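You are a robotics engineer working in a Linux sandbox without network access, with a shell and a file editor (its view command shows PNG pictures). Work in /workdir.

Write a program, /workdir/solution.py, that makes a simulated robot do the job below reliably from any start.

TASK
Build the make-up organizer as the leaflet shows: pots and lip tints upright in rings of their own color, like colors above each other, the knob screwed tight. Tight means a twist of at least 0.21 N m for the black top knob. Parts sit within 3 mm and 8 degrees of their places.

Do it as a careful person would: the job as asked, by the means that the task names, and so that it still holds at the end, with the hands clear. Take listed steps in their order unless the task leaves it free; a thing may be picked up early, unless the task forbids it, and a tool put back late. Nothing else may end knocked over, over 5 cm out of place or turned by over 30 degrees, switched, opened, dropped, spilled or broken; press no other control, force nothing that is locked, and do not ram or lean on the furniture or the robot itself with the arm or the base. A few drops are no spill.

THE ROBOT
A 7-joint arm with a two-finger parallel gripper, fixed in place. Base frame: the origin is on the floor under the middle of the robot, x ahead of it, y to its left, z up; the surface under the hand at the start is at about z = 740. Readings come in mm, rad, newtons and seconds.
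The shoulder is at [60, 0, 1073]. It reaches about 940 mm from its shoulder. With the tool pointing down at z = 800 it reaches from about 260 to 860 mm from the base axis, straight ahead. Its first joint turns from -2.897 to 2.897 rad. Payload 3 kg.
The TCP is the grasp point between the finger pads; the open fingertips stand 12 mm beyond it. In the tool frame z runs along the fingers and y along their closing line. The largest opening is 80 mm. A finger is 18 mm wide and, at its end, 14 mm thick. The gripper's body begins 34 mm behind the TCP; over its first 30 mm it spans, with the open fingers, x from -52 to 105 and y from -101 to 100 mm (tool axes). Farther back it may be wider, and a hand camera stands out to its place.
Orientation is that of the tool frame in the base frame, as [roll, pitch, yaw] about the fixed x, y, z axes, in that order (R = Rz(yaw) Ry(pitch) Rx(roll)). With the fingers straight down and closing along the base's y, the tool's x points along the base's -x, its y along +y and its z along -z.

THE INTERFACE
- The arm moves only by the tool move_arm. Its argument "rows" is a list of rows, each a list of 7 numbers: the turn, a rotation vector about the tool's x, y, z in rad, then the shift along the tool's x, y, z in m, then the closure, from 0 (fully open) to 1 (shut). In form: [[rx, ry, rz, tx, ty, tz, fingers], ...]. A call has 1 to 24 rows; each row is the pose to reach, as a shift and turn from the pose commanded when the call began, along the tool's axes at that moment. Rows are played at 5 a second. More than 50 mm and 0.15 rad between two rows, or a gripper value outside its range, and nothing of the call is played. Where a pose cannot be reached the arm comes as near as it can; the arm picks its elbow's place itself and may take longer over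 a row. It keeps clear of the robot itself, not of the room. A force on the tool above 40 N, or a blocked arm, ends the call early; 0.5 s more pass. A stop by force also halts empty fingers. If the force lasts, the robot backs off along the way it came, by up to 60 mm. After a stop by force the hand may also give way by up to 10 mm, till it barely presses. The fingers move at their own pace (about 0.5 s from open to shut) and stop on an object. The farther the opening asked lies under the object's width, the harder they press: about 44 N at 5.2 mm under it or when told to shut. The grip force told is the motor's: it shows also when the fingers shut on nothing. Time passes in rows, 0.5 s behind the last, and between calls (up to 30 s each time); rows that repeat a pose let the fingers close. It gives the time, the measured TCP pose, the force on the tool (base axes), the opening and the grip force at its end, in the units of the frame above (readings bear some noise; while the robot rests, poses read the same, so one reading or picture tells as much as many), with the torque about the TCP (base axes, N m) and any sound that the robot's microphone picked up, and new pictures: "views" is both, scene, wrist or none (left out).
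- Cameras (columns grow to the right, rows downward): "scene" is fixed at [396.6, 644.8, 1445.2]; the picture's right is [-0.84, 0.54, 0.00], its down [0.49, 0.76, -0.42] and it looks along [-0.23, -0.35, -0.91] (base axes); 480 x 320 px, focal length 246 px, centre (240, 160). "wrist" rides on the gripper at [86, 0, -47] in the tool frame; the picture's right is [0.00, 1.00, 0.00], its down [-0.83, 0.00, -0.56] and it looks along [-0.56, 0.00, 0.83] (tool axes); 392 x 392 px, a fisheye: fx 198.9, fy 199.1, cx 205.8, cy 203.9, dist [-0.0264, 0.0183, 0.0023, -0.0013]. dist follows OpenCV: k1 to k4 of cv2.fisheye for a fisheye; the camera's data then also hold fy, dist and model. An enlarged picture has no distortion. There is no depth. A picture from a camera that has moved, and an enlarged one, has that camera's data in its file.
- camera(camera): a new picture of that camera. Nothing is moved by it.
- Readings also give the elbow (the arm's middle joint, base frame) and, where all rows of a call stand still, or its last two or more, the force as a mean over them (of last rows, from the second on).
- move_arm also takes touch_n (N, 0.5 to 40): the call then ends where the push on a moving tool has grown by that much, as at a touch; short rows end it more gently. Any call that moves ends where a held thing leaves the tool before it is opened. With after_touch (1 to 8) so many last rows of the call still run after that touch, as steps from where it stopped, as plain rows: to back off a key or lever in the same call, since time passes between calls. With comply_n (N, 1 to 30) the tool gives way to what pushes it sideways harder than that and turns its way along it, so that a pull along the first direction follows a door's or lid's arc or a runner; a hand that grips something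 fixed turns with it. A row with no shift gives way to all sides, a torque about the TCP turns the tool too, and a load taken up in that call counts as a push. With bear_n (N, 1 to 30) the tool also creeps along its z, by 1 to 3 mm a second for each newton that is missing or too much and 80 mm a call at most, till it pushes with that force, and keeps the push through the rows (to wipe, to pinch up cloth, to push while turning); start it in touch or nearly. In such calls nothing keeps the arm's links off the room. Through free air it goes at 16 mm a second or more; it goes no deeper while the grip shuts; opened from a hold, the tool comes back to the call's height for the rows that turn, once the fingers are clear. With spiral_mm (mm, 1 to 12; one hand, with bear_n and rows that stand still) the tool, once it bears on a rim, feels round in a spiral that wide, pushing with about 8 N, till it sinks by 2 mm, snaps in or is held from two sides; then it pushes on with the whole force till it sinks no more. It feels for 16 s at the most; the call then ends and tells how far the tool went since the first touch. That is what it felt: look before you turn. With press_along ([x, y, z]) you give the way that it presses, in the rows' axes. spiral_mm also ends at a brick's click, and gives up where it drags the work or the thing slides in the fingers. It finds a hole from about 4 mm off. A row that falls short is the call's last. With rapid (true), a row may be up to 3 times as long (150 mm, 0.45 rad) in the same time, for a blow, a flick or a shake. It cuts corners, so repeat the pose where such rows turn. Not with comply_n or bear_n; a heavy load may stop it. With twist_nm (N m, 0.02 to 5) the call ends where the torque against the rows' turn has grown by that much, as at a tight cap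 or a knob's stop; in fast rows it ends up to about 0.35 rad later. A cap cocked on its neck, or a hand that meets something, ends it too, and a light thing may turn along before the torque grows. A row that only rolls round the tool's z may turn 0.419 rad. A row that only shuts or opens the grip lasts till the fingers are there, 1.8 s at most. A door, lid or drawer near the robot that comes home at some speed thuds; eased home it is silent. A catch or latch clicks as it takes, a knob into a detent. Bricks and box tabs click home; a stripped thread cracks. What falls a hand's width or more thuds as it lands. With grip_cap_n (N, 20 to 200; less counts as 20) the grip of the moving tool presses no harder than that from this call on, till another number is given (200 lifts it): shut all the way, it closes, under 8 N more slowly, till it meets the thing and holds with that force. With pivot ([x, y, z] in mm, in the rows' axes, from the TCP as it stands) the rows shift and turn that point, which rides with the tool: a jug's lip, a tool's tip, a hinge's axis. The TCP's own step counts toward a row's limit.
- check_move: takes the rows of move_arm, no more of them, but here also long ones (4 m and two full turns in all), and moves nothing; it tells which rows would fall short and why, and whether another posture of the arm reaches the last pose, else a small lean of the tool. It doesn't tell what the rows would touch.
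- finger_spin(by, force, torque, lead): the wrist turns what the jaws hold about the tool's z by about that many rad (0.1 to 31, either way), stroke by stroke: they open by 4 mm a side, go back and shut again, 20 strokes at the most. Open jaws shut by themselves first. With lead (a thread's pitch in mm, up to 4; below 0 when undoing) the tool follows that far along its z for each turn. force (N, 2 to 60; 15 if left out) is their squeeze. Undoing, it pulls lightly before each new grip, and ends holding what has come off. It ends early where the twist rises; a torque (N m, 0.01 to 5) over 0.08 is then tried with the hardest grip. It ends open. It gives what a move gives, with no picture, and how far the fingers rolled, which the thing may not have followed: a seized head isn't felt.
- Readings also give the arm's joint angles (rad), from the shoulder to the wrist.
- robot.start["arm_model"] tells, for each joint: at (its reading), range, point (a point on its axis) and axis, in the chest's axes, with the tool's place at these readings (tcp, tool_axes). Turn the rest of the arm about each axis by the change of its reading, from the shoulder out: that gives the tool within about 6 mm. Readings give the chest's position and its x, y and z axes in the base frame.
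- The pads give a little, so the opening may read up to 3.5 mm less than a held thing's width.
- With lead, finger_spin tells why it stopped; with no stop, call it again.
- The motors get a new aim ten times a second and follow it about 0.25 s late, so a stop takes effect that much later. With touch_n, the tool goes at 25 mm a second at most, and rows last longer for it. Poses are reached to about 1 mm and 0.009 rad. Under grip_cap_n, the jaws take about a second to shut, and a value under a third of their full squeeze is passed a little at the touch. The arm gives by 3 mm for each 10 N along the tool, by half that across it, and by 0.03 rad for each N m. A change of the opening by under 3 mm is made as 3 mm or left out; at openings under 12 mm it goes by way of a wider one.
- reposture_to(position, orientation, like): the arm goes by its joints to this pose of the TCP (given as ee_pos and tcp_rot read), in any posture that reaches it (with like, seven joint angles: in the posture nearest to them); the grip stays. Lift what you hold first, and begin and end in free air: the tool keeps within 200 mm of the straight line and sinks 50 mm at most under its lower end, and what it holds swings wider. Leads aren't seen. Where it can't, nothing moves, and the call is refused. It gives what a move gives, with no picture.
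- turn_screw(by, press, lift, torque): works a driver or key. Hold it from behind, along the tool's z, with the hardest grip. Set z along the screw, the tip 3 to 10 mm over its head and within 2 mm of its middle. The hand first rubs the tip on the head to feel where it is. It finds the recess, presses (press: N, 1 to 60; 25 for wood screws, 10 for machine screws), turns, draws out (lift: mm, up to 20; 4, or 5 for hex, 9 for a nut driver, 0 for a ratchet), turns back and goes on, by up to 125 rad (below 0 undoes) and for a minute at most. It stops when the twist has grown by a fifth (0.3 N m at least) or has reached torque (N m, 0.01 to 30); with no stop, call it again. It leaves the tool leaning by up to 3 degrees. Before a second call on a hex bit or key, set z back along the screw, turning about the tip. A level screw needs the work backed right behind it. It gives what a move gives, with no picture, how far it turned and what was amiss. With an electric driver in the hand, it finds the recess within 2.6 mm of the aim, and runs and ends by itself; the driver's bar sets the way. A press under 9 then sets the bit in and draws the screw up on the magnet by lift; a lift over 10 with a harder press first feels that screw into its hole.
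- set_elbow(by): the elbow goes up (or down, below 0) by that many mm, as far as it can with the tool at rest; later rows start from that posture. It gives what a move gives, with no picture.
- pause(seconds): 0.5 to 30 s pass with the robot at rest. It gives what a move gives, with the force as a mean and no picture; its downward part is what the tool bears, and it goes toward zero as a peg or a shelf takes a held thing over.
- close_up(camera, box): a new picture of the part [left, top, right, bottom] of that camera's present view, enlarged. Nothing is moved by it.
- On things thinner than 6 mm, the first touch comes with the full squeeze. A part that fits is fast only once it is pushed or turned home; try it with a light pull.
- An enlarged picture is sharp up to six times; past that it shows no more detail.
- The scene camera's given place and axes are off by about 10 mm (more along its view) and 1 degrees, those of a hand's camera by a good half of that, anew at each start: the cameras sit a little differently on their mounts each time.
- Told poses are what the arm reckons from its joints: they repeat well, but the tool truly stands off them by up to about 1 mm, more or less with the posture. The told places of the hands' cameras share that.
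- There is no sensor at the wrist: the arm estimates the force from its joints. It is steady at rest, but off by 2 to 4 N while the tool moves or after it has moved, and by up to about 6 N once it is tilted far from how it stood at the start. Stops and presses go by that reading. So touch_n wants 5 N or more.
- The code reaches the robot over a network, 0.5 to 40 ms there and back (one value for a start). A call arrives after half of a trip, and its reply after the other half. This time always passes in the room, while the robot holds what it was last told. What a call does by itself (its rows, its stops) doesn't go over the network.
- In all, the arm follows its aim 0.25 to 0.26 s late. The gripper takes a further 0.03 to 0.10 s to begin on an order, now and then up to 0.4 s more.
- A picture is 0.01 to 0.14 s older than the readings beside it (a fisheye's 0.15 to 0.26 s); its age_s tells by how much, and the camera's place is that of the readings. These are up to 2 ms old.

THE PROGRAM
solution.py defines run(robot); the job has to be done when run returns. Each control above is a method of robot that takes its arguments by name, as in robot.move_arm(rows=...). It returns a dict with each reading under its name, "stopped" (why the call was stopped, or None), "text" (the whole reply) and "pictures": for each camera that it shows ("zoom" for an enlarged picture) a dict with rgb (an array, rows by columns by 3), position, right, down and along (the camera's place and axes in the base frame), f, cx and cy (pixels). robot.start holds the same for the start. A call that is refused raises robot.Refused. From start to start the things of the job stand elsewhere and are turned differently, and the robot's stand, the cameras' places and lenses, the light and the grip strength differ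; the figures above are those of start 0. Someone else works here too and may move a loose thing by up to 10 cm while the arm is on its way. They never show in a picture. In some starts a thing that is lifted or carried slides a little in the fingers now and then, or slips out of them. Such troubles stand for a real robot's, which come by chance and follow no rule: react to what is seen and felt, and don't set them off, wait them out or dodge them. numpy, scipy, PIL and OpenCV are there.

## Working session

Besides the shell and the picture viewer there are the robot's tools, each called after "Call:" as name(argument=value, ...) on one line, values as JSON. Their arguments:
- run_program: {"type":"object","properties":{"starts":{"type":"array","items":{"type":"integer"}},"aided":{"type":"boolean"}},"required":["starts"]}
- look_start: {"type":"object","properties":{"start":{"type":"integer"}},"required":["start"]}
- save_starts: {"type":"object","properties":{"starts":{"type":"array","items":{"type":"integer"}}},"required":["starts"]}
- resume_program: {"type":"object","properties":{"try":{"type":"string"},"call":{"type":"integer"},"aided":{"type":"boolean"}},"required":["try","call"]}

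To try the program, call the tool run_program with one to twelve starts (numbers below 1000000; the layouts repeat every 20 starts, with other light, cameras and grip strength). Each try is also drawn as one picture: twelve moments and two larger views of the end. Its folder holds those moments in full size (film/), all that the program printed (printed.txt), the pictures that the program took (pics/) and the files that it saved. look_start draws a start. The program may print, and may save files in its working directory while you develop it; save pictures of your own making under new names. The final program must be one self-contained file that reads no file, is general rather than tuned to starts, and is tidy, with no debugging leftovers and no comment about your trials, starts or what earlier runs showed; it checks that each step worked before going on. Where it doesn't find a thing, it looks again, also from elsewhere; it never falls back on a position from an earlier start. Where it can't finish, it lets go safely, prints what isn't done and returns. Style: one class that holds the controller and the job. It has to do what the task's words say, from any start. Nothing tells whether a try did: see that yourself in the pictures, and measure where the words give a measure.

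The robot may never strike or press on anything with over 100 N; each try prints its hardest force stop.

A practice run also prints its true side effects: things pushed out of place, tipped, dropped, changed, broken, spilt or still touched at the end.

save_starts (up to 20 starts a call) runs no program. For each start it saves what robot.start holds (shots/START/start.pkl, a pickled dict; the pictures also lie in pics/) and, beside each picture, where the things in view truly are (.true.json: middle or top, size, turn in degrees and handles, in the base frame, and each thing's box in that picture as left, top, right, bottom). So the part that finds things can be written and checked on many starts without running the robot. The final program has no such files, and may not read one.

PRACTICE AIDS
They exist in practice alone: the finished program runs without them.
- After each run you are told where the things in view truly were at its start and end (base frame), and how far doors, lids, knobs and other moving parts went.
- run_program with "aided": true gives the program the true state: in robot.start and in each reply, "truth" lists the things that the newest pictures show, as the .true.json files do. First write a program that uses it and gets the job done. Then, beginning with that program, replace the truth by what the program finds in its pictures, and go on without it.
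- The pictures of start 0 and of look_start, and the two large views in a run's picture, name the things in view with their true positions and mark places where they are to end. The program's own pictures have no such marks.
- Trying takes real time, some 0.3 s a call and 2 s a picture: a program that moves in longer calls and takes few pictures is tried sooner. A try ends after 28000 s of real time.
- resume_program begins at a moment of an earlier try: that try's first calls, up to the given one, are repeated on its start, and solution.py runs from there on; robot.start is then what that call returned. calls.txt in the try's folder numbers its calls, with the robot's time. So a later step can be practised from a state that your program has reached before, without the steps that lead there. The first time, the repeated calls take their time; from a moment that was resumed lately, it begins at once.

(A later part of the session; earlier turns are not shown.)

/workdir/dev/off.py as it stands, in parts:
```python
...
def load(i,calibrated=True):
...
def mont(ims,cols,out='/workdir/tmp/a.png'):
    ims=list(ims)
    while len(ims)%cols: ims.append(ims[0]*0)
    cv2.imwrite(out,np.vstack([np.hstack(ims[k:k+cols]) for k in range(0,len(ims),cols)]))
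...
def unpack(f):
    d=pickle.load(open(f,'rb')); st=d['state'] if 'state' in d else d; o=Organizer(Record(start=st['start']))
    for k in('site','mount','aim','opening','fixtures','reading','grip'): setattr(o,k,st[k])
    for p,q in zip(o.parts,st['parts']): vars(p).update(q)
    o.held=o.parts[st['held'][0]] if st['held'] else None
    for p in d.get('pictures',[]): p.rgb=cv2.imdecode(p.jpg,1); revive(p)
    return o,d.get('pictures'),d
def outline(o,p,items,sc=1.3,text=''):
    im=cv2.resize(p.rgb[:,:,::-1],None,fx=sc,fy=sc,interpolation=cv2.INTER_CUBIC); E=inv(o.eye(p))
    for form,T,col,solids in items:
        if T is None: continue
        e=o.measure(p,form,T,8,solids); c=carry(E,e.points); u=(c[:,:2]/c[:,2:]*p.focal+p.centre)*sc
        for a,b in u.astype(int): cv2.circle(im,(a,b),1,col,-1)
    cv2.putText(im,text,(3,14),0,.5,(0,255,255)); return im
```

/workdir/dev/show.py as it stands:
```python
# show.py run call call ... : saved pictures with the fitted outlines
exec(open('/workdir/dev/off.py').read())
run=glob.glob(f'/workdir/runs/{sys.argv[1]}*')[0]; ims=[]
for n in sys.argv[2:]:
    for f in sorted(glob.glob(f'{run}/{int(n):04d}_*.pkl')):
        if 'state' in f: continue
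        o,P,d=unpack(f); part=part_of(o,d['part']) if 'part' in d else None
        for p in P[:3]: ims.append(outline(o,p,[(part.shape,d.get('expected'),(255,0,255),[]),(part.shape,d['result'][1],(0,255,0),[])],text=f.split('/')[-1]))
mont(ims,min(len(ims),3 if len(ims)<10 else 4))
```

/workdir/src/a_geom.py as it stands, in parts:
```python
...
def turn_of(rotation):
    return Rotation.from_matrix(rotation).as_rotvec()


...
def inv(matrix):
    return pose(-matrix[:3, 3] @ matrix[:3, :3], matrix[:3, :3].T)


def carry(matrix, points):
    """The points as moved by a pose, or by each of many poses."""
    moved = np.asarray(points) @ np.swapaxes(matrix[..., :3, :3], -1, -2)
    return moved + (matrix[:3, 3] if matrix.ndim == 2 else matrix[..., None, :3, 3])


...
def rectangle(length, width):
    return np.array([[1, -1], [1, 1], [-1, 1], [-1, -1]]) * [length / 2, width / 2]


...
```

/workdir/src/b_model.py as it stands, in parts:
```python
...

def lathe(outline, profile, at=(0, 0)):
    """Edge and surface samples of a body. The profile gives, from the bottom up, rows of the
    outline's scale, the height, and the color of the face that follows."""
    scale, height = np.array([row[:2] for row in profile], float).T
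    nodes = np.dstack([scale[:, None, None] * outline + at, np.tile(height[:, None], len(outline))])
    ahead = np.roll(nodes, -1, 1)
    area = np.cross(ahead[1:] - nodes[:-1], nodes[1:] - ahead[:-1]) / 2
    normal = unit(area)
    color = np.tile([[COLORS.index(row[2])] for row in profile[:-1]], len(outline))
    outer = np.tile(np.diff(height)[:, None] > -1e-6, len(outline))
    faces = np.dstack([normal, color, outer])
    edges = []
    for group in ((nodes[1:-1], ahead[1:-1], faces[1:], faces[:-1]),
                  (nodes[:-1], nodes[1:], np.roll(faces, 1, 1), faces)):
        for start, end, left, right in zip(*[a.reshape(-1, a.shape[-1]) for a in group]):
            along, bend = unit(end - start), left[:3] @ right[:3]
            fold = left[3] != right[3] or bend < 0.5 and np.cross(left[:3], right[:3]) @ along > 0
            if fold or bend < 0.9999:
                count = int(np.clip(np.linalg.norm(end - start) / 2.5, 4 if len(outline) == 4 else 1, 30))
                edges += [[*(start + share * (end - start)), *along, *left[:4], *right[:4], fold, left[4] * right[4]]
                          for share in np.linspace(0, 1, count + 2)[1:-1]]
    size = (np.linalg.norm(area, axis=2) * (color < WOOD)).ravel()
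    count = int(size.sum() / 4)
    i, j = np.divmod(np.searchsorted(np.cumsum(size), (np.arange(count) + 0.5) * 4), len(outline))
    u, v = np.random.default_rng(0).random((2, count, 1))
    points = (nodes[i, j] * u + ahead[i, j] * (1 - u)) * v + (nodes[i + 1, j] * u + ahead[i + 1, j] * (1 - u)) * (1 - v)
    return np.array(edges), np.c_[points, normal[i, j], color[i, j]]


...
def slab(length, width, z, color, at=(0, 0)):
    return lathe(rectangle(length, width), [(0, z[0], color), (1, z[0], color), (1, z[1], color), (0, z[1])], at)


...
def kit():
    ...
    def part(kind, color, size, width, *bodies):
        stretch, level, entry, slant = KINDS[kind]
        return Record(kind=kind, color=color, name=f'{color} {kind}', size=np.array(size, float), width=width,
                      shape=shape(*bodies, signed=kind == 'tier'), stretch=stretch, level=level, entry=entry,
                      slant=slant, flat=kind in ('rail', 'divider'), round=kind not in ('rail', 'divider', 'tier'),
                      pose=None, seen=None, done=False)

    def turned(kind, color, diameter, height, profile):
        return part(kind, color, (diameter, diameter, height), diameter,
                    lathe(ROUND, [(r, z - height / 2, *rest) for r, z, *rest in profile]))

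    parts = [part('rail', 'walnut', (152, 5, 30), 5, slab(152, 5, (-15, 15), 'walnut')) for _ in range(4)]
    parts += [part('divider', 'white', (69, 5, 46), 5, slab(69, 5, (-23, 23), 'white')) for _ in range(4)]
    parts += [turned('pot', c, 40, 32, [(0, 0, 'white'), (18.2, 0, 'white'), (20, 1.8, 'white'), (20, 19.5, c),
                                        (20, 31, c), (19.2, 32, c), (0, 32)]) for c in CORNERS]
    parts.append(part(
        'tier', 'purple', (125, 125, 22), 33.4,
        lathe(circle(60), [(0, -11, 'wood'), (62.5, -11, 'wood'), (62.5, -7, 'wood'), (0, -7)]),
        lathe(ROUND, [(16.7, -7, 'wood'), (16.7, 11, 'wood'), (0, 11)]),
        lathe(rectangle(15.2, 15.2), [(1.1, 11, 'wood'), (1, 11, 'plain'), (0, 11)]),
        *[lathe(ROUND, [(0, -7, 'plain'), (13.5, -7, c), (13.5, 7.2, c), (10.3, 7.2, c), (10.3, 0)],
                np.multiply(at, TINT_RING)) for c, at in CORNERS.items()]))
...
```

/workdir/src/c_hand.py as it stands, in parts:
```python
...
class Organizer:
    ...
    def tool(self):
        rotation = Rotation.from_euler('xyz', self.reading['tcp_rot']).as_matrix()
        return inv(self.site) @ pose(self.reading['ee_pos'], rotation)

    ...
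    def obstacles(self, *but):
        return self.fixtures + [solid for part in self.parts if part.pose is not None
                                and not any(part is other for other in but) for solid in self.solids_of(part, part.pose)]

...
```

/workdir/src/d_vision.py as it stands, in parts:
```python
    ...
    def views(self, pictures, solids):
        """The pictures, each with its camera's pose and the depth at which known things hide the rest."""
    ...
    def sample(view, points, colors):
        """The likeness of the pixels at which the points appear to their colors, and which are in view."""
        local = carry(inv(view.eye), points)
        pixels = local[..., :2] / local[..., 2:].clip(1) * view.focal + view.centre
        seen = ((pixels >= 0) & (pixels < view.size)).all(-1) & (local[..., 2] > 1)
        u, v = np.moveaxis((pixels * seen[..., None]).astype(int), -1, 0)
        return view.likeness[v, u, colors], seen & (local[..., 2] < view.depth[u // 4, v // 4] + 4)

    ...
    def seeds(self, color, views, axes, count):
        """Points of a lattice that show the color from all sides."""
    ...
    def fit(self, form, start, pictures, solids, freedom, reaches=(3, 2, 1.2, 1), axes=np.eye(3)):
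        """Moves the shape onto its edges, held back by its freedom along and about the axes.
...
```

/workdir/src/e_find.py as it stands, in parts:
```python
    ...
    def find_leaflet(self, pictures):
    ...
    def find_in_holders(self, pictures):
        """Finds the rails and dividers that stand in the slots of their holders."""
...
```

View /workdir/start0/pics/000_scene.png

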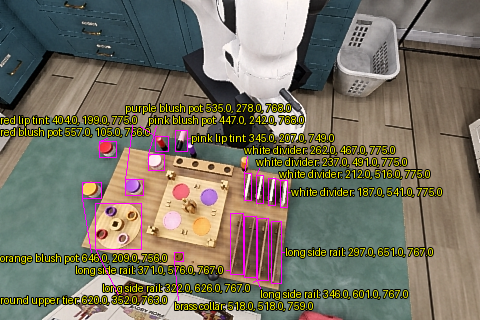

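```bash
cd /workdir && head -90 runs/016_start0/log.txt | cut -c1-200; cat > tmp/v1.py <<'E'
exec(open('/workdir/dev/off.py').read())
o,P,d=unpack('/workdir/runs/016_start0/0079_survey.pkl')
print(len(P),[p.rgb.shape for p in P][:3])
mont([cv2.resize(p.rgb[:,:,::-1],(300,300),interpolation=cv2.INTER_AREA) for p in P],6)
E
python tmp/v1.py; cat tmp/t5.py
```

```text
  14 t20 calibrate 0.77 [427.56 426.75 750.62] [ 4.45 -1.06  0.81]
  24 t34 calibrate 0.8 [427.71 426.67 751.32] [ 5.25 -0.78  0.48]
  79 t120 leaflet 207 -0.03
  79 t120 holder walnut rail 0.52 [ 64.7 145.2  16.2] ax[-0.   -0.03  1.  ] yaw-0.1
  79 t120 holder walnut rail 0.57 [ 64.3 180.5  16.1] ax[-0.   -0.05  1.  ] yaw-0.2
  79 t120 holder walnut rail 0.6 [ 64.5 215.6  16.2] ax[-0.   -0.05  1.  ] yaw0.0
  79 t120 holder walnut rail 0.55 [ 64.7 250.6  15.7] ax[-0.   -0.02  1.  ] yaw-0.0
  79 t120 holder white divider 0.56 [-90.5 145.5  24.4] ax[-0.   -0.02  1.  ] yaw-0.2
  79 t120 holder white divider 0.64 [-90.4 180.2  24.3] ax[ 0.   -0.03  1.  ] yaw0.1
  79 t120 holder white divider 0.65 [-90.4 215.3  24.2] ax[ 0.   -0.02  1.  ] yaw0.1
  79 t120 holder white divider 0.66 [-90.4 250.2  24.3] ax[-0.   -0.01  1.  ] yaw0.1
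  79 t120 locate red pot 0.19 [225.7 383.3  24.5] ax[-0.72 -0.57  0.4 ] yaw-51.4 3.8s
  90 t149 locate red pot 0.36 [240.  434.    9.5] ax[-0.2   0.07  0.98] yaw-56.8 1.5s
  90 t149 locate purple pot 0.71 [ -31.  -181.6   16.4] ax[0. 0. 1.] yaw58.2 5.9s
  90 t149 locate pink pot 0.76 [-118.7 -145.1   16.7] ax[-0.  0.  1.] yaw-153.0 3.7s
  90 t149 locate orange pot 0 None 6.0s
  90 t149 locate red tint 0.68 [-179.6 -145.3   23.6] ax[-0. -0.  1.] yaw20.1 4.0s
  90 t149 locate purple tint 0.8 [-174.8  -45.    23.6] ax[-0. -0.  1.] yaw-155.0 5.9s
  90 t149 locate pink tint 0.68 [-215.1  -98.3   -1.9] ax[-1.   -0.01  0.  ] yaw-89.3 3.6s
  90 t149 locate orange tint 0.72 [-152.6  125.4   35.7] ax[ 0. -0.  1.] yaw165.9 6.0s
  90 t149 locate black knob 0.52 [151.6 102.1  11.8] ax[0. 0. 1.] yaw28.0 3.5s
  90 t149 locate brass collar 0.7 [128.7  -0.1   7.6] ax[ 0. -0.  1.] yaw-0.4 4.6s
  90 t149 locate tier 0.17 [ 1.  -1.4 11.1] ax[-0. -0.  1.] yaw0.3 3.7s
 101 t196 locate tier 0.11 [-5.1 -1.  16.6] ax[ 0.05 -0.05  1.  ] yaw-0.8 0.7s
   [138 check_move] None | None | would fall short: row 5, 6, 7 (row 5: the arm would meet the robot's body; short by 9.0 mm and 1.78 rad; another posture of the arm reaches the last pose)
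   [139 check_move] None | None | would fall short: row 5, 6, 7 (row 5: the arm would meet the robot's body; short by 7.0 mm and 1.501 rad; another posture of the arm reaches the last pose)
   [140 check_move] None | None | would fall short: row 5, 6, 7 (row 5: joint 7 at its end (1 is at the shoulder); short by 6.0 mm and 1.239 rad; another posture of the arm reaches the last pose)
   [141 check_move] None | None | would fall short: row 5, 6, 7 (row 5: the arm would meet the robot's body; short by 4.0 mm and 0.873 rad; another posture of the arm reaches the last pose)
   [156 check_move] None | None | would fall short: row 5, 6, 7 (row 5: joint 7 at its end (1 is at the shoulder); short by 10.0 mm and 1.466 rad; another posture of the arm reaches the last pose)
   [157 check_move] None | None | would fall short: row 5, 6, 7 (row 5: joint 7 at its end (1 is at the shoulder); short by 14.0 mm and 1.815 rad; another posture of the arm reaches the last pose)
   [158 check_move] None | None | would fall short: row 5, 6, 7 (row 5: joint 7 at its end (1 is at the shoulder); short by 7.0 mm and 1.117 rad; another posture of the arm reaches the last pose)
   [159 check_move] None | None | would fall short: row 6, 7 (row 6: joint 2, 7 at its end (1 is at the shoulder); short by 5.0 mm and 1.815 rad; another posture of the arm reaches the last pose)
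   [160 check_move] None | None | would fall short: row 5, 6, 7 (row 5: joint 7 at its end (1 is at the shoulder); short by 8.0 mm and 1.641 rad; another posture of the arm reaches the last pose)
   [161 check_move] None | None | would fall short: row 4, 5, 6, 7 (row 4: joint 7 at its end (1 is at the shoulder); short by 15.0 mm and 2.269 rad; another posture of the arm reaches the last pose)
   [162 check_move] None | None | would fall short: row 5, 6, 7 (row 5: joint 7 at its end (1 is at the shoulder); short by 10.0 mm and 1.99 rad; another posture of the arm reaches the last pose)
   [163 check_move] None | None | would fall short: row 5, 6, 7 (row 5: joint 7 at its end (1 is at the shoulder); short by 5.0 mm and 1.292 rad; another posture of the arm reaches the last pose)
   [164 check_move] None | None | would fall short: row 4, 5, 6, 7 (row 4: joint 7 at its end (1 is at the shoulder); short by 12.0 mm and 2.286 rad; another posture of the arm reaches the last pose)
   [165 check_move] None | None | would fall short: row 5, 6, 7 (row 5: joint 7 at its end (1 is at the shoulder); short by 11.0 mm and 2.356 rad; another posture of the arm reaches the last pose)
 193 t326 locate red pot 0.62 [-137.9 -318.6    4. ] ax[-0. -0.  1.] yaw-108.7 3.1s
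 193 t326 locate orange pot 0.46 [  -0.6 -307.7    3.9] ax[-0. -0.  1.] yaw15.7 5.1s
   [197 check_move] None | None | would fall short: row 5, 6, 7 (row 5: joint 7 at its end (1 is at the shoulder); short by 6.0 mm and 1.292 rad; another posture of the arm reaches the last pose)
 205 t350 locate orange pot 0.64 [  -0.3 -307.1    3.6] ax[-0. -0.  1.] yaw-155.7 1.2s
 205 t350 locate tier 0.03 [-0.3 -2.3  2.6] ax[-0.  0.  1.] yaw-3.2 2.5s
   [213 check_move] None | None | would fall short: row 5, 6, 7 (row 5: joint 7 at its end (1 is at the shoulder); short by 5.0 mm and 0.716 rad; another posture of the arm reaches the last pose)
   [214 check_move] None | None | would fall short: row 5, 6, 7 (row 5: joint 2, 7 at its end (1 is at the shoulder); short by 5.0 mm and 0.995 rad; another posture of the arm reaches the last pose)
   [215 check_move] None | None | would fall short: row 5, 6, 7 (row 5: joint 7 at its end (1 is at the shoulder); short by 10.0 mm and 1.326 rad; another posture of the arm reaches the last pose)
   [216 check_move] None | None | would fall short: row 5, 6, 7 (row 5: joint 2, 7 at its end (1 is at the shoulder); short by 3.0 mm and 0.768 rad; another posture of the arm reaches the last pose)
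   [217 check_move] None | None | would fall short: row 5, 6, 7 (row 5: joint 2, 7 at its end (1 is at the shoulder); short by 6.0 mm and 1.117 rad; another posture of the arm reaches the last pose)
   [218 check_move] None | None | would fall short: row 5, 6 (row 5: joint 7 at its end (1 is at the shoulder); short by 2.0 mm and 0.436 rad; another posture of the arm reaches the last pose)
   [219 check_move] None | None | would fall short: row 5, 6, 7 (row 5: joint 2, 7 at its end (1 is at the shoulder); short by 7.0 mm and 1.431 rad; another posture of the arm reaches the last pose)
   [226 check_move] None | None | would fall short: row 5, 6, 7 (row 5: joint 2, 7 at its end (1 is at the shoulder); short by 1.0 mm and 0.454 rad; another posture of the arm reaches the last pose)
   [249 check_move] None | None | would fall short: row 5, 6, 7 (row 5: joint 2, 7 at its end (1 is at the shoulder); short by 9.0 mm and 1.309 rad; another posture of the arm reaches the last pose)
 293 t485 locate tier 0.19 [-1.  -0.2 11. ] ax[ 0. -0.  1.] yaw-0.4 3.5s
 305 t509 locate tier 0.15 [-120.4   41.3   74. ] ax[0.17 0.11 0.98] yaw174.0 0.7s
   [332 check_move] None | None | would fall short: row 5, 6, 7 (row 5: joint 2, 7 at its end (1 is at the shoulder); short by 3.0 mm and 0.506 rad; another posture of the arm reaches the last pose)
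   [333 check_move] None | None | would fall short: row 5, 6, 7 (row 5: joint 2, 7 at its end (1 is at the shoulder); short by 8.0 mm and 0.873 rad; another posture of the arm reaches the last pose)
   [344 check_move] None | None | would fall short: row 5, 6, 7 (row 5: joint 2, 7 at its end (1 is at the shoulder); short by 11.0 mm and 1.222 rad; another posture of the arm reaches the last pose)
 382 t629 locate tier 0.4 [  80.5 -187.7    9.8] ax[-0. -0.  1.] yaw90.1 3.5s
 392 t649 locate tier 0.52 [  81.5 -188.9   10.7] ax[ 0. -0.  1.] yaw90.0 0.7s
 394 t649 PLAN walnut rail place risk 6.9 w5 at [-41.   -0.4  12. ] lean -0.00 head 180 1.3s
 398 t659 confirm walnut rail ok sup 0.64 match 0.20 d [0.46 0.15 0.03] [-0.  1. -1.]
 402 t664 took walnut rail 4.1 [-41.1    0.    11.57]
 404 t667 gauge SLID sup 0.17 d [  4.56  -0.33 -12.56] [   3. -375.   -8.] wide 0.42 [  4.56  -0.33 -12.56] [   3. -375.   -8.]
   [405 move_arm] stopped in row 11: the held thing left the tool; the commanded pose is now the measured one | None | 
 405 t670 !! TROUBLE RuntimeError('the walnut rail slipped out of the fingers')
 417 t688 locate walnut rail 0.38 [-200.1  110.2   56.5] ax[ 0.8  -0.6  -0.06] yaw53.1 0.7s
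 427 t703 locate walnut rail 0.48 [-329.    77.7   -9.5] ax[-0.66 -0.76  0.  ] yaw-40.9 0.7s
 428 t703 PLAN walnut rail place risk 6.7 w5 at [-41.   -0.5  12. ] lean 0.00 head 180 0.8s
 431 t710 confirm walnut rail ok sup 0.61 match 0.16 d [-0.2  -0.31  0.1 ] [-1.  1.  1.]
 435 t716 took walnut rail 4.3 [-41.3   -0.    11.41]
 437 t719 gauge  sup 0.66 d [-0.4  -0.54  0.06] [  3. -13.  -1.] wide 0.75 [-2.35 -0.55 -0.46] [  3. -40.  -3.]
 437 t719 hover place [-0.  81.3 29. ] ax[0. 0. 1.] yaw-0.0 lean -0.00 head 180
 439 t721 gauge  sup 0.65 d [-1.08  0.17  0.01] [  3. -12.   1.] wide 0.72 [-2.7   0.04  0.84] [  4. -21.  -0.]
 439 t721 align sup 0.66 [ 0.23 -1.    1.46] [0. 1. 2.]
 440 t722 settle 1 [ 0.21  0.13 -0.02] [-3.  6.  2.]
 441 t724 height [ 0.53 -0.97 29.55] F [-0.9 -1.7  0.5]
 442 t725 insert MISSED
 444 t727 gauge  sup 0.75 d [-0.47 -0.1  -0.01] [ 2. -6. -1.] wide 0.77 [-1.22 -0.14  0.13] [  2. -14.  -2.]
 444 t727 hover place [-0.  81.3 29. ] ax[0. 0. 1.] yaw0.0 lean 0.02 head 180
 446 t729 gauge  sup 0.71 d [-0.26 -0.13  0.08] [ 3. -4.  2.] wide 0.71 [-0.64 -0.16  0.36] [ 3. -5.  2.]
 446 t729 align sup 0.63 [ 0.3  -0.08  1.57] [0. 0. 1.]
 447 t730 settle 1 [ 0.03 -0.11  0.26] [-1.  6.  0.]
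 448 t732 height [ 0.84 -0.26 29.89] F [-4.8 -0.7  2.7]
 449 t733 insert MISSED
 451 t735 gauge  sup 0.77 d [-0.27 -0.08 -0.1 ] [ 1. -1. -1.] wide 0.77 [-0.58 -0.09 -0.15] [ 1. -6. -1.]
 451 t735 hover place [-0.  81.3 29. ] ax[0. 0. 1.] yaw0.0 lean 0.03 head -180
 453 t737 gauge  sup 0.71 d [ 0.01  0.02 -0.  ] [ 2. -1.  0.] wide 0.72 [ 0.07  0.03 -0.13] [ 2. -2.  0.]
 453 t737 align sup 0.65 [ 0.53 -0.41  1.58] [0. 0. 1.]
 458 t746 settle 5 [0.07 0.07 0.34] [-2. -3.  4.]
 459 t747 height [ 0.36 -0.45 28.91] F [-1.6 -0.7  0.2]
22 [(392, 392, 3), (392, 392, 3), (392, 392, 3)]
exec(open('/workdir/dev/off.py').read())
NAMES={'long side rail':'walnut rail','white divider':'white divider','round upper tier':'tier','brass collar':'brass collar','black top knob':'black knob'}
def short(n): return NAMES.get(n) or n.split()[0]+' '+n.split()[-1]
for i in map(int,sys.argv[1:]):
    o,P,st,B=load(i); pics=list(P.values()); o.fixtures=o.fixtures+o.leaflet(175,0); o.find_leaflet(pics); lf=o.fixtures[-22]
    tr={}
    for t in st['truth']: tr.setdefault(short(t['name']),[]).append((carry(inv(o.site),t['centre']),t['tilt']))
    k=0
    for p in o.parts:
        if p.flat: p.pose=pose((65.5 if p.kind=='rail' else -89.5,197.5+35*(k%4-1.5),p.size[2]/2)); k+=1
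    line=f'{i} q{o.quality:.2f} leaf {lf[0]-lf[3]:.0f} {np.degrees(lf[2]):.0f}|'; t0=time.time()
    for p in o.parts[8:]:
        s,T=o.locate(p,pics,(-240,-360,-8),(200,260,60))
        if s>.3: p.pose=T
        e=''
        if p.name in tr and T is not None: e=' e%.1f/%d'%(np.linalg.norm(tr[p.name][0][0]-T[:3,3]),abs(np.degrees(np.arccos(T[2,2].clip(-1,1)))-tr[p.name][0][1]))
        elif T is not None: e=' @%d,%d,%d/%d'%(*T[:3,3],np.degrees(np.arccos(T[2,2].clip(-1,1))))
        line+=f' {p.name.replace("blush ","")[:3]}{p.kind[:1]} {s:.2f}{e};'
    print(line,round(time.time()-t0),flush=True)
```

View /workdir/tmp/a.png

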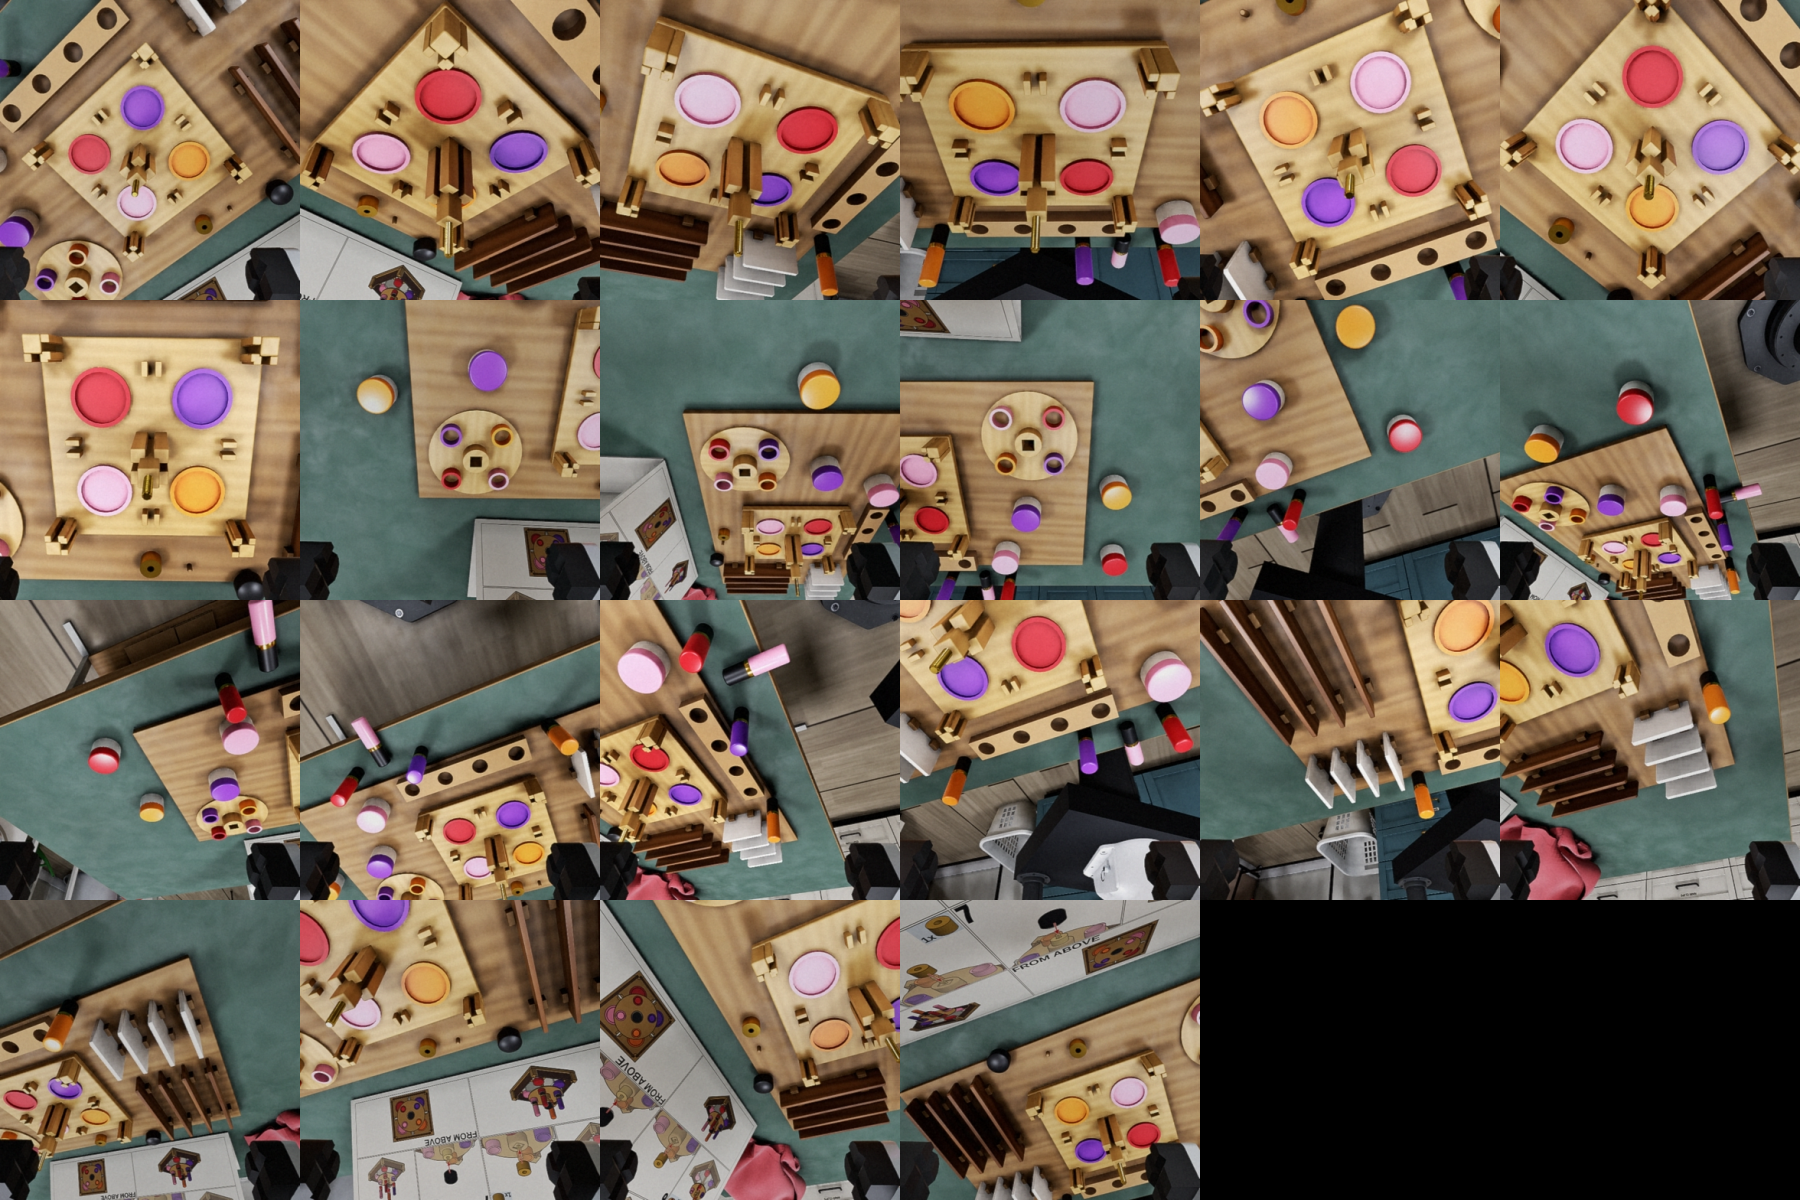

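```bash
cd /workdir && cat > tmp/v2.py <<'E'
exec(open('/workdir/dev/off.py').read())
o,P,d=unpack('/workdir/runs/016_start0/0079_survey.pkl')
o.find_leaflet(P); o.find_in_holders(P)
V=o.views(P,o.obstacles())
lo,hi=(-260,-520,-6),(230,480,130)
for c in('red','orange','purple','pink','black','brass'):
    t=time.time()
    S=o.seeds(c,V,[np.arange(a,b,6) for a,b in zip(lo,hi)],14)
    print(c,round(time.time()-t,1),[ (tuple(s.astype(int).tolist()), int(sum(o.sample(v,s[None],0)[1][0] for v in V))) for s in S])
E
python tmp/v2.py
```

```text
red 0.8 [((-44, -40, 18), 16), ((-182, -142, 36), 8), ((196, 350, -6), 6), ((208, 368, 24), 3), ((196, 344, 36), 3), ((130, 326, 126), 1), ((226, 446, 78), 1), ((208, 428, 84), 1), ((214, 332, -6), 6), ((184, 398, 96), 1), ((208, 374, -6), 4), ((166, 374, 102), 1), ((196, 392, 30), 3), ((226, 386, 18), 3)]
orange 0.7 [((-152, 122, 42), 9), ((130, 2, 6), 11), ((-152, 122, 66), 9), ((40, 32, 24), 14), ((46, 56, 18), 14), ((46, -154, 12), 8), ((-2, -298, 6), 6), ((82, -82, 24), 1), ((88, 80, 30), 2), ((-8, 8, 30), 0), ((-2, -316, 24), 6), ((-74, -76, 24), 4), ((10, -316, -6), 6), ((10, -10, 30), 1)]
purple 0.7 [((-44, 38, 24), 17), ((-32, -184, 24), 7), ((-176, -46, 36), 6), ((-44, 62, 18), 15), ((-20, 44, 18), 14), ((-176, -46, 60), 5), ((-32, -184, 48), 7), ((40, -220, 12), 8), ((-32, 20, 12), 15), ((-32, -160, 24), 8), ((-8, -184, 24), 7), ((-20, -172, 6), 8), ((-68, 38, 18), 16), ((-176, -46, 12), 9)]
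pink 0.7 [((40, -46, 24), 15), ((-122, -142, 24), 9), ((226, 350, 36), 3), ((214, 326, 24), 3), ((226, 284, 24), 3), ((-242, -100, -6), 8), ((202, 308, 36), 3), ((226, 380, 60), 2), ((226, 404, 60), 2), ((208, 362, 72), 2), ((208, 332, 48), 3), ((172, 278, 48), 3), ((190, 344, 72), 2), ((226, 428, 54), 2)]
black 0.8 [((154, 104, 6), 9), ((-194, -100, -6), 8), ((-158, 122, 6), 9), ((-260, 476, 84), 1), ((-260, 26, 18), 5), ((-260, -382, 102), 1), ((214, 278, 6), 5), ((-176, -46, -6), 8), ((-206, -22, 60), 4), ((214, 314, -6), 6), ((-194, -4, 78), 3), ((-260, -400, 120), 1), ((-242, 458, 90), 1), ((-248, 476, 54), 1)]
brass 0.7 [((-152, 122, 42), 9), ((130, 2, 6), 11), ((28, 140, 24), 12), ((52, 140, 24), 11), ((4, 140, 24), 14), ((88, 140, 24), 10), ((112, 146, 18), 3), ((-2, -4, 36), 2), ((-152, 122, 66), 9), ((4, 212, 24), 10), ((4, 176, 24), 10), ((46, -154, 12), 8), ((82, 80, 24), 2), ((4, 248, 24), 9)]
```

```bash
cd /workdir && python dev/show.py 016 398 404 437 439 && python - <<'E'
import pickle,numpy as np
S,st,B=pickle.load(open('/workdir/data/s0.pkl','rb'))
print(B.round(2)); print(st['truth'][:2])
for i in range(0,20,3):
    S,st,B=pickle.load(open(f'/workdir/data/s{i}.pkl','rb')); p=st['pictures']['scene']; print(i,(np.linalg.inv(B)@[*p['position'],1])[:3].round(), round(p['f']))
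E
```

```text
[[ 7.1000e-01 -7.1000e-01  0.0000e+00  4.2769e+02]
 [ 7.1000e-01  7.1000e-01  0.0000e+00  4.2718e+02]
 [ 0.0000e+00  0.0000e+00  1.0000e+00  7.5200e+02]
 [ 0.0000e+00  0.0000e+00  0.0000e+00  1.0000e+00]]
[{'name': 'long side rail', 'centre': [297.0, 651.0, 767.0], 'size': [152.0, 5.0, 30.0], 'yaw': 45.0, 'tilt': 0, 'foot_top_z': [752.0, 782.0]}, {'name': 'white divider', 'centre': [187.0, 541.0, 775.0], 'size': [69.0, 5.0, 46.0], 'yaw': 45.0, 'tilt': 0, 'foot_top_z': [752.0, 798.0]}]
0 [132. 176. 693.] 246
3 [-565. -580.  698.] 191
6 [-157.  264.  536.] 196
9 [131. 176. 694.] 190
12 [-160.  512.  538.] 209
15 [133. 127. 693.] 184
18 [-95. 143. 693.] 161
```

View /workdir/tmp/a.png

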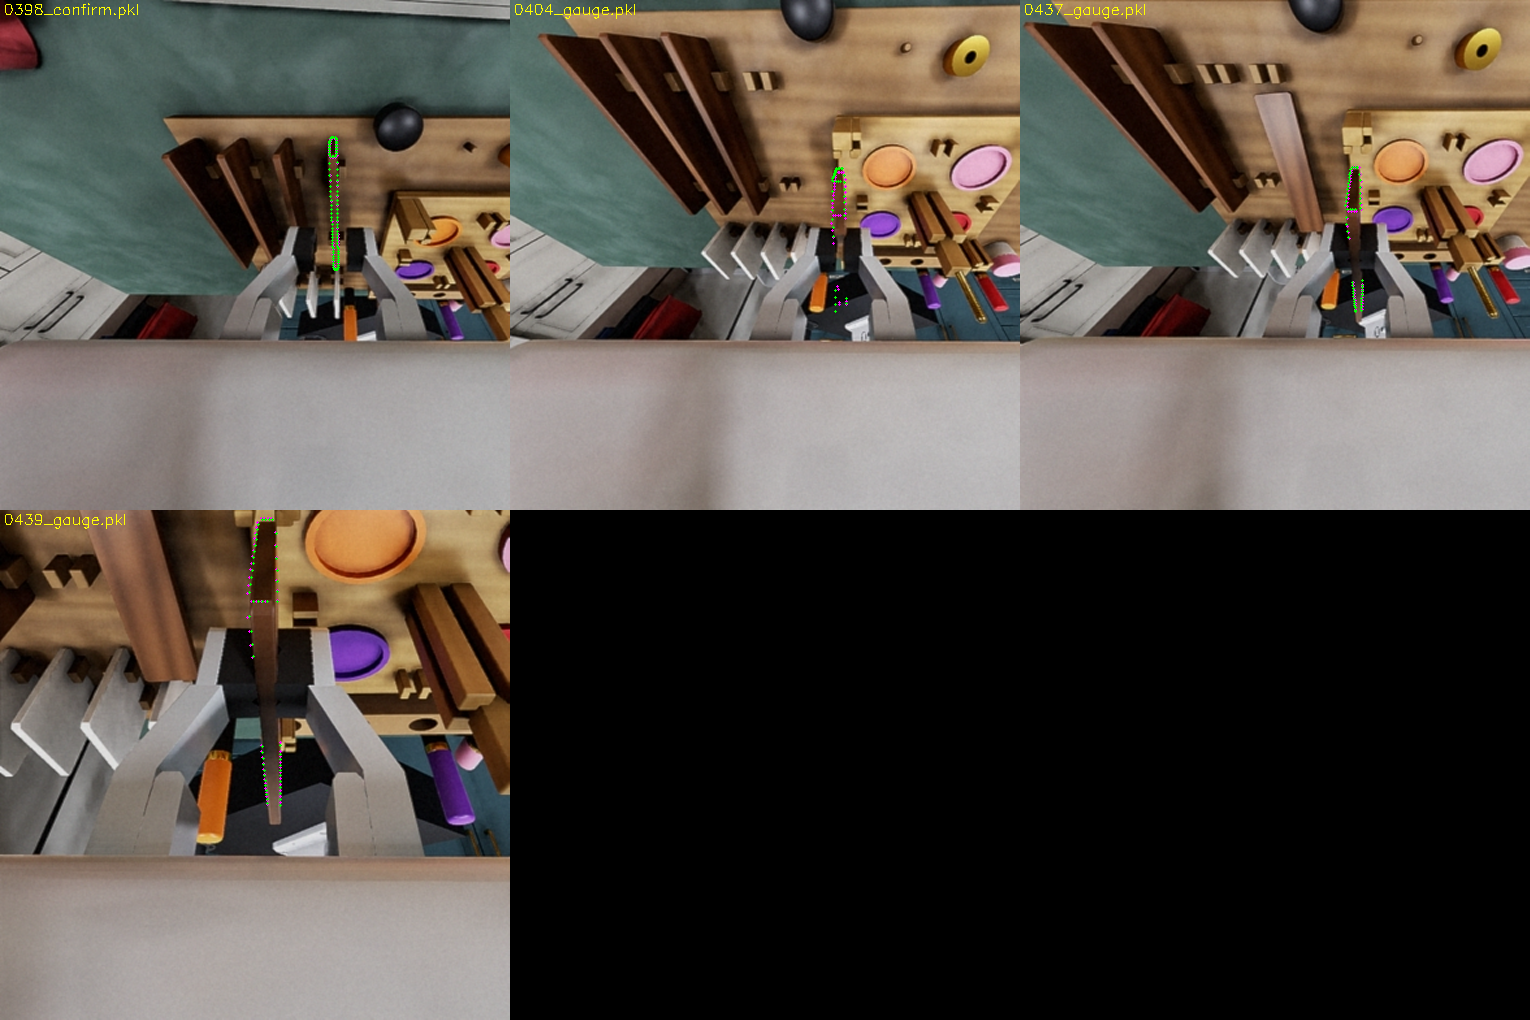

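```bash
cd /workdir && ls runs/016_start0/*.pkl | sed 's/.*\///' | tr '\n' ' '; ls runs/017_start0 runs/018_start0 | head -30; cat dev/x8.py; cat > tmp/v3.py <<'E'
exec(open('/workdir/dev/off.py').read())
ims=[]
for f,box in(('0439_gauge',(170,0,250,110)),('0439_gauge',(170,165,250,275)),('0437_gauge',(170,55,250,165)),('0439_gauge',(0,100,140,292))):
    o,P,d=unpack(f'/workdir/runs/016_start0/{f}.pkl'); a,b,c,e=box
    im=(P[0].rgb[b:e,a:c,::-1]/255.)**0.6*255
    ims.append(cv2.resize(im.astype(np.uint8),(400,550),interpolation=cv2.INTER_CUBIC))
mont(ims,4)
E
python tmp/v3.py
```

```text
0079_survey.pkl 0090_locate.pkl 0101_locate.pkl 0101_state.pkl 0205_locate.pkl 0305_locate.pkl 0392_locate.pkl 0398_confirm.pkl 0404_gauge.pkl 0406_state.pkl 0417_locate.pkl 0427_locate.pkl 0431_confirm.pkl 0437_gauge.pkl 0439_gauge.pkl 0444_gauge.pkl 0446_gauge.pkl 0451_gauge.pkl 0453_gauge.pkl 0462_gauge.pkl 0464_gauge.pkl 0469_gauge.pkl 0471_gauge.pkl 0479_gauge.pkl 0481_gauge.pkl 0491_confirm.pkl 0502_locate.pkl 0502_state.pkl 0506_confirm.pkl 0507_state.pkl 0518_locate.pkl 0529_locate.pkl 1024_confirm.pkl 1031_gauge.pkl 1046_locate.pkl 1046_state.pkl 1380_confirm.pkl end.pkl runs/017_start0:
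calls.txt
ev0a.png
ev10a.png
ev5a.png
ev7a.png
film
film.png
pics
printed.txt
solution.py

runs/018_start0:
calls.txt
ev3a.png
film
film.png
pics
printed.txt
solution.py


import time
def run(robot):
    np.set_printoptions(precision=1,suppress=True,linewidth=200)
    o=Organizer(robot); tr=robot.start['truth']; rails=[t for t in tr if 'rail' in t['name']]; divs=[t for t in tr if 'divider' in t['name']]
    c=np.mean([t['centre'] for t in rails],0); d=np.mean([t['centre'] for t in divs],0); a=np.radians(round(np.degrees(np.arctan2(*(c-d)[1::-1]))/5)*5)
    m=(c+d)/2; o.set_site(pose((*m[:2],752),yaw(a))@pose((12,-197.5,0))); o.fixtures=BOARD_SOLIDS+BASE_SOLIDS+[block((-300,200),(-400,300),(0,75))]
    jobs=[('rail',(65.5,y,15),(lev,0,9),np.pi,5) for lev in (34,17,34,17) for y in (250,215,180,145)]
    out=[]
    for n,(kind,c,off,h,w) in enumerate(jobs):
      try:
        L=[carry(inv(o.site),t['centre']) for t in tr if 'rail' in t['name'] and t['tilt']<2]; L=[p for p in L if np.linalg.norm((p-c)*(.1,1,1))<2.5]
        if not L: out.append(f'{n}:gone'); continue
        c=(L[0][0],c[1],c[2]); T=pose(np.add(c,off),downward(h)); o.held=None; o.travel(raised(T,85),w+12); o.go(raised(T,25),rest=0); o.go(T,8,2,touch_n=10); o.set_jaws(0); op=[o.reading['opening']]
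        if op[0]<2: out.append(f'{n}:empty'); o.set_jaws(w+12); o.go(raised(T,85)); continue
        ev=[]
        def step(P,**k):
            try: o.go(P,**k)
            except RuntimeError as e: ev.append(str(e)[20:70]+str(o.reading.get('sound')))
            op.append(o.reading['opening'])
        def look(tag):
            r=robot.camera(camera='wrist'); want=carry(o.tool()@inv(T),c)
            L=[(carry(inv(o.site),t['centre'])-want,t['tilt']) for t in r['truth'] if kind in t['name']]
            e,tilt=min(L,key=lambda x:np.linalg.norm(x[0]))
            if np.linalg.norm(e)>2 or tilt>1:
                ev.append(f'{tag} d{e} tilt{tilt}'); cv2.imwrite(f'ev{n}{tag}.png',r['pictures']['wrist']['rgb'][:,:,::-1])
        step(raised(T,30),step=10,rest=0)
        if not ev: step(raised(T,90))
        if not ev: step(pose((0,-100,90))@T)
        if not ev: step(pose((0,0,90))@T,rest=2)
        look('a')
        if ev: out.append(f'\n{n} {kind}{off[0]} t{o.reading["t"]:.0f} {op} {ev}\n')
        else: out.append(f'{n}')
        if o.reading['opening']>2:
            o.go(raised(T,55)); 
            if o.go(T,5,touch_n=8): out.append('(hit)')
        o.set_jaws(w+12); o.go(raised(o.aim,85))
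        if ev or 'hit' in out[-1]: tr=robot.camera(camera='wrist')['truth']
      except RuntimeError as e: out.append(str(e)); break
    print(' '.join(out))
```

View /workdir/tmp/a.png

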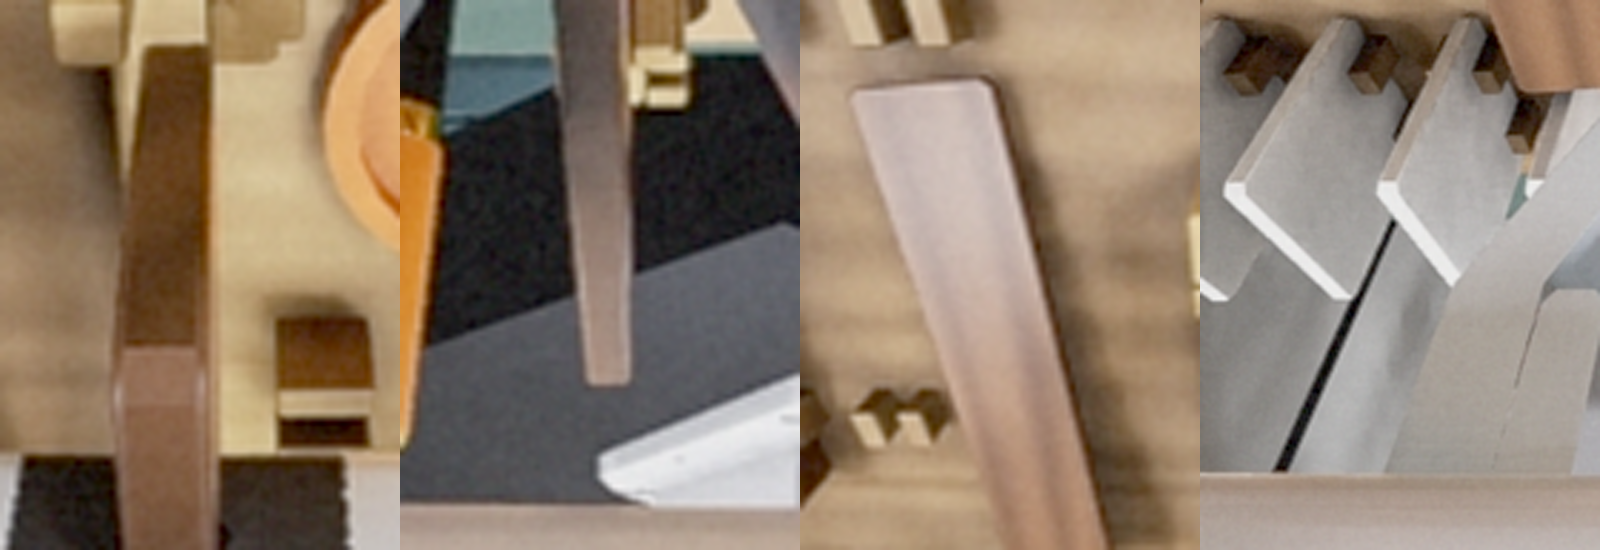

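```bash
cd /workdir && python - <<'E'
import re
p='src/b_model.py'; s=open(p).read()
s=s.replace("def lathe(outline, profile, at=(0, 0)):","def lathe(outline, profile, at=(0, 0), crease=0.5):")
s=s.replace("fold = left[3] != right[3] or bend < 0.5 and","fold = left[3] != right[3] or bend < crease and")
s=s.replace("""count = int(np.clip(np.linalg.norm(end - start) / 2.5, 4 if len(outline) == 4 else 1, 30))
""","""length = np.linalg.norm(end - start)
                count = int(np.clip(length / 2.5, 6 if len(outline) == 4 and length > 3 else 1, 30))
""")
s=s.replace("""    parts = [part('rail', 'walnut', (152, 5, 30), 5, slab(152, 5, (-15, 15), 'walnut')) for _ in range(4)]
    parts += [part('divider', 'white', (69, 5, 46), 5, slab(69, 5, (-23, 23), 'white')) for _ in range(4)]
""","""    def flat(kind, color, length, height):
        top, short = height / 2, 1 - 3.4 / length
        profile = [(0, -top), (short, -top), (1, 1.7 - top), (1, top - 1.7), (short, top), (0, top)]
        return part(kind, color, (length, 5, height), 5,
                    lathe(rectangle(length, 5), [(*row, color) for row in profile], crease=0.75))

    parts = [flat('rail', 'walnut', 152, 30) for _ in range(4)] + [flat('divider', 'white', 69, 46) for _ in range(4)]
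""")
open(p,'w').write(s)
E
cat > tmp/v4.py <<'E'
exec(open('/workdir/dev/off.py').read())
ims=[]
for f in('0437','0439','0444','0446'):
    o,P,d=unpack(f'/workdir/runs/016_start0/{f}_gauge.pkl'); part=o.held; tool=o.tool()
    if f=='0437': G=d['before']
    X=tool@inv(G); sol=o.obstacles()
    F,q=o.fit(part.shape,X,P,sol,np.array([4,.5,4,.005,.1,.005]),(8,6,4,3,2,1.2,1),tool[:3,:3])
    print(f,round(q,2),(inv(tool)@F-inv(G))[:3,3],(turn_of((inv(tool)@F@G)[:3,:3])*1e3).round(), carry(inv(tool)@F,[[76,0,15],[-76,0,15]]).ravel(),P[0].focal)
    ims.append(outline(o,P[0],[(part.shape,X,(255,0,255),[]),(part.shape,F,(0,255,0),[])],sc=2)[:600,280:560])
mont(ims,4)
E
python tmp/v4.py
```

```text
0437 0.74 [-1.76 -0.6  -0.12] [  3. -47.  -3.] [  33.53   -0.81   -0.36 -118.32   -0.33   -7.04] 124.0
0439 0.66 [-2.08 -0.42  0.6 ] [  3. -45.  -1.] [  33.19   -0.48    0.25 -118.67   -0.27   -6.21] 245.1
0444 0.7 [-1.94 -0.47  0.35] [  3. -48.  -3.] [  33.36   -0.63    0.19 -118.48   -0.22   -6.66] 124.4
0446 0.65 [-1.83 -0.58  0.66] [  3. -43.  -0.] [  33.42   -0.57    0.16 -118.45   -0.51   -6.  ] 244.2
```

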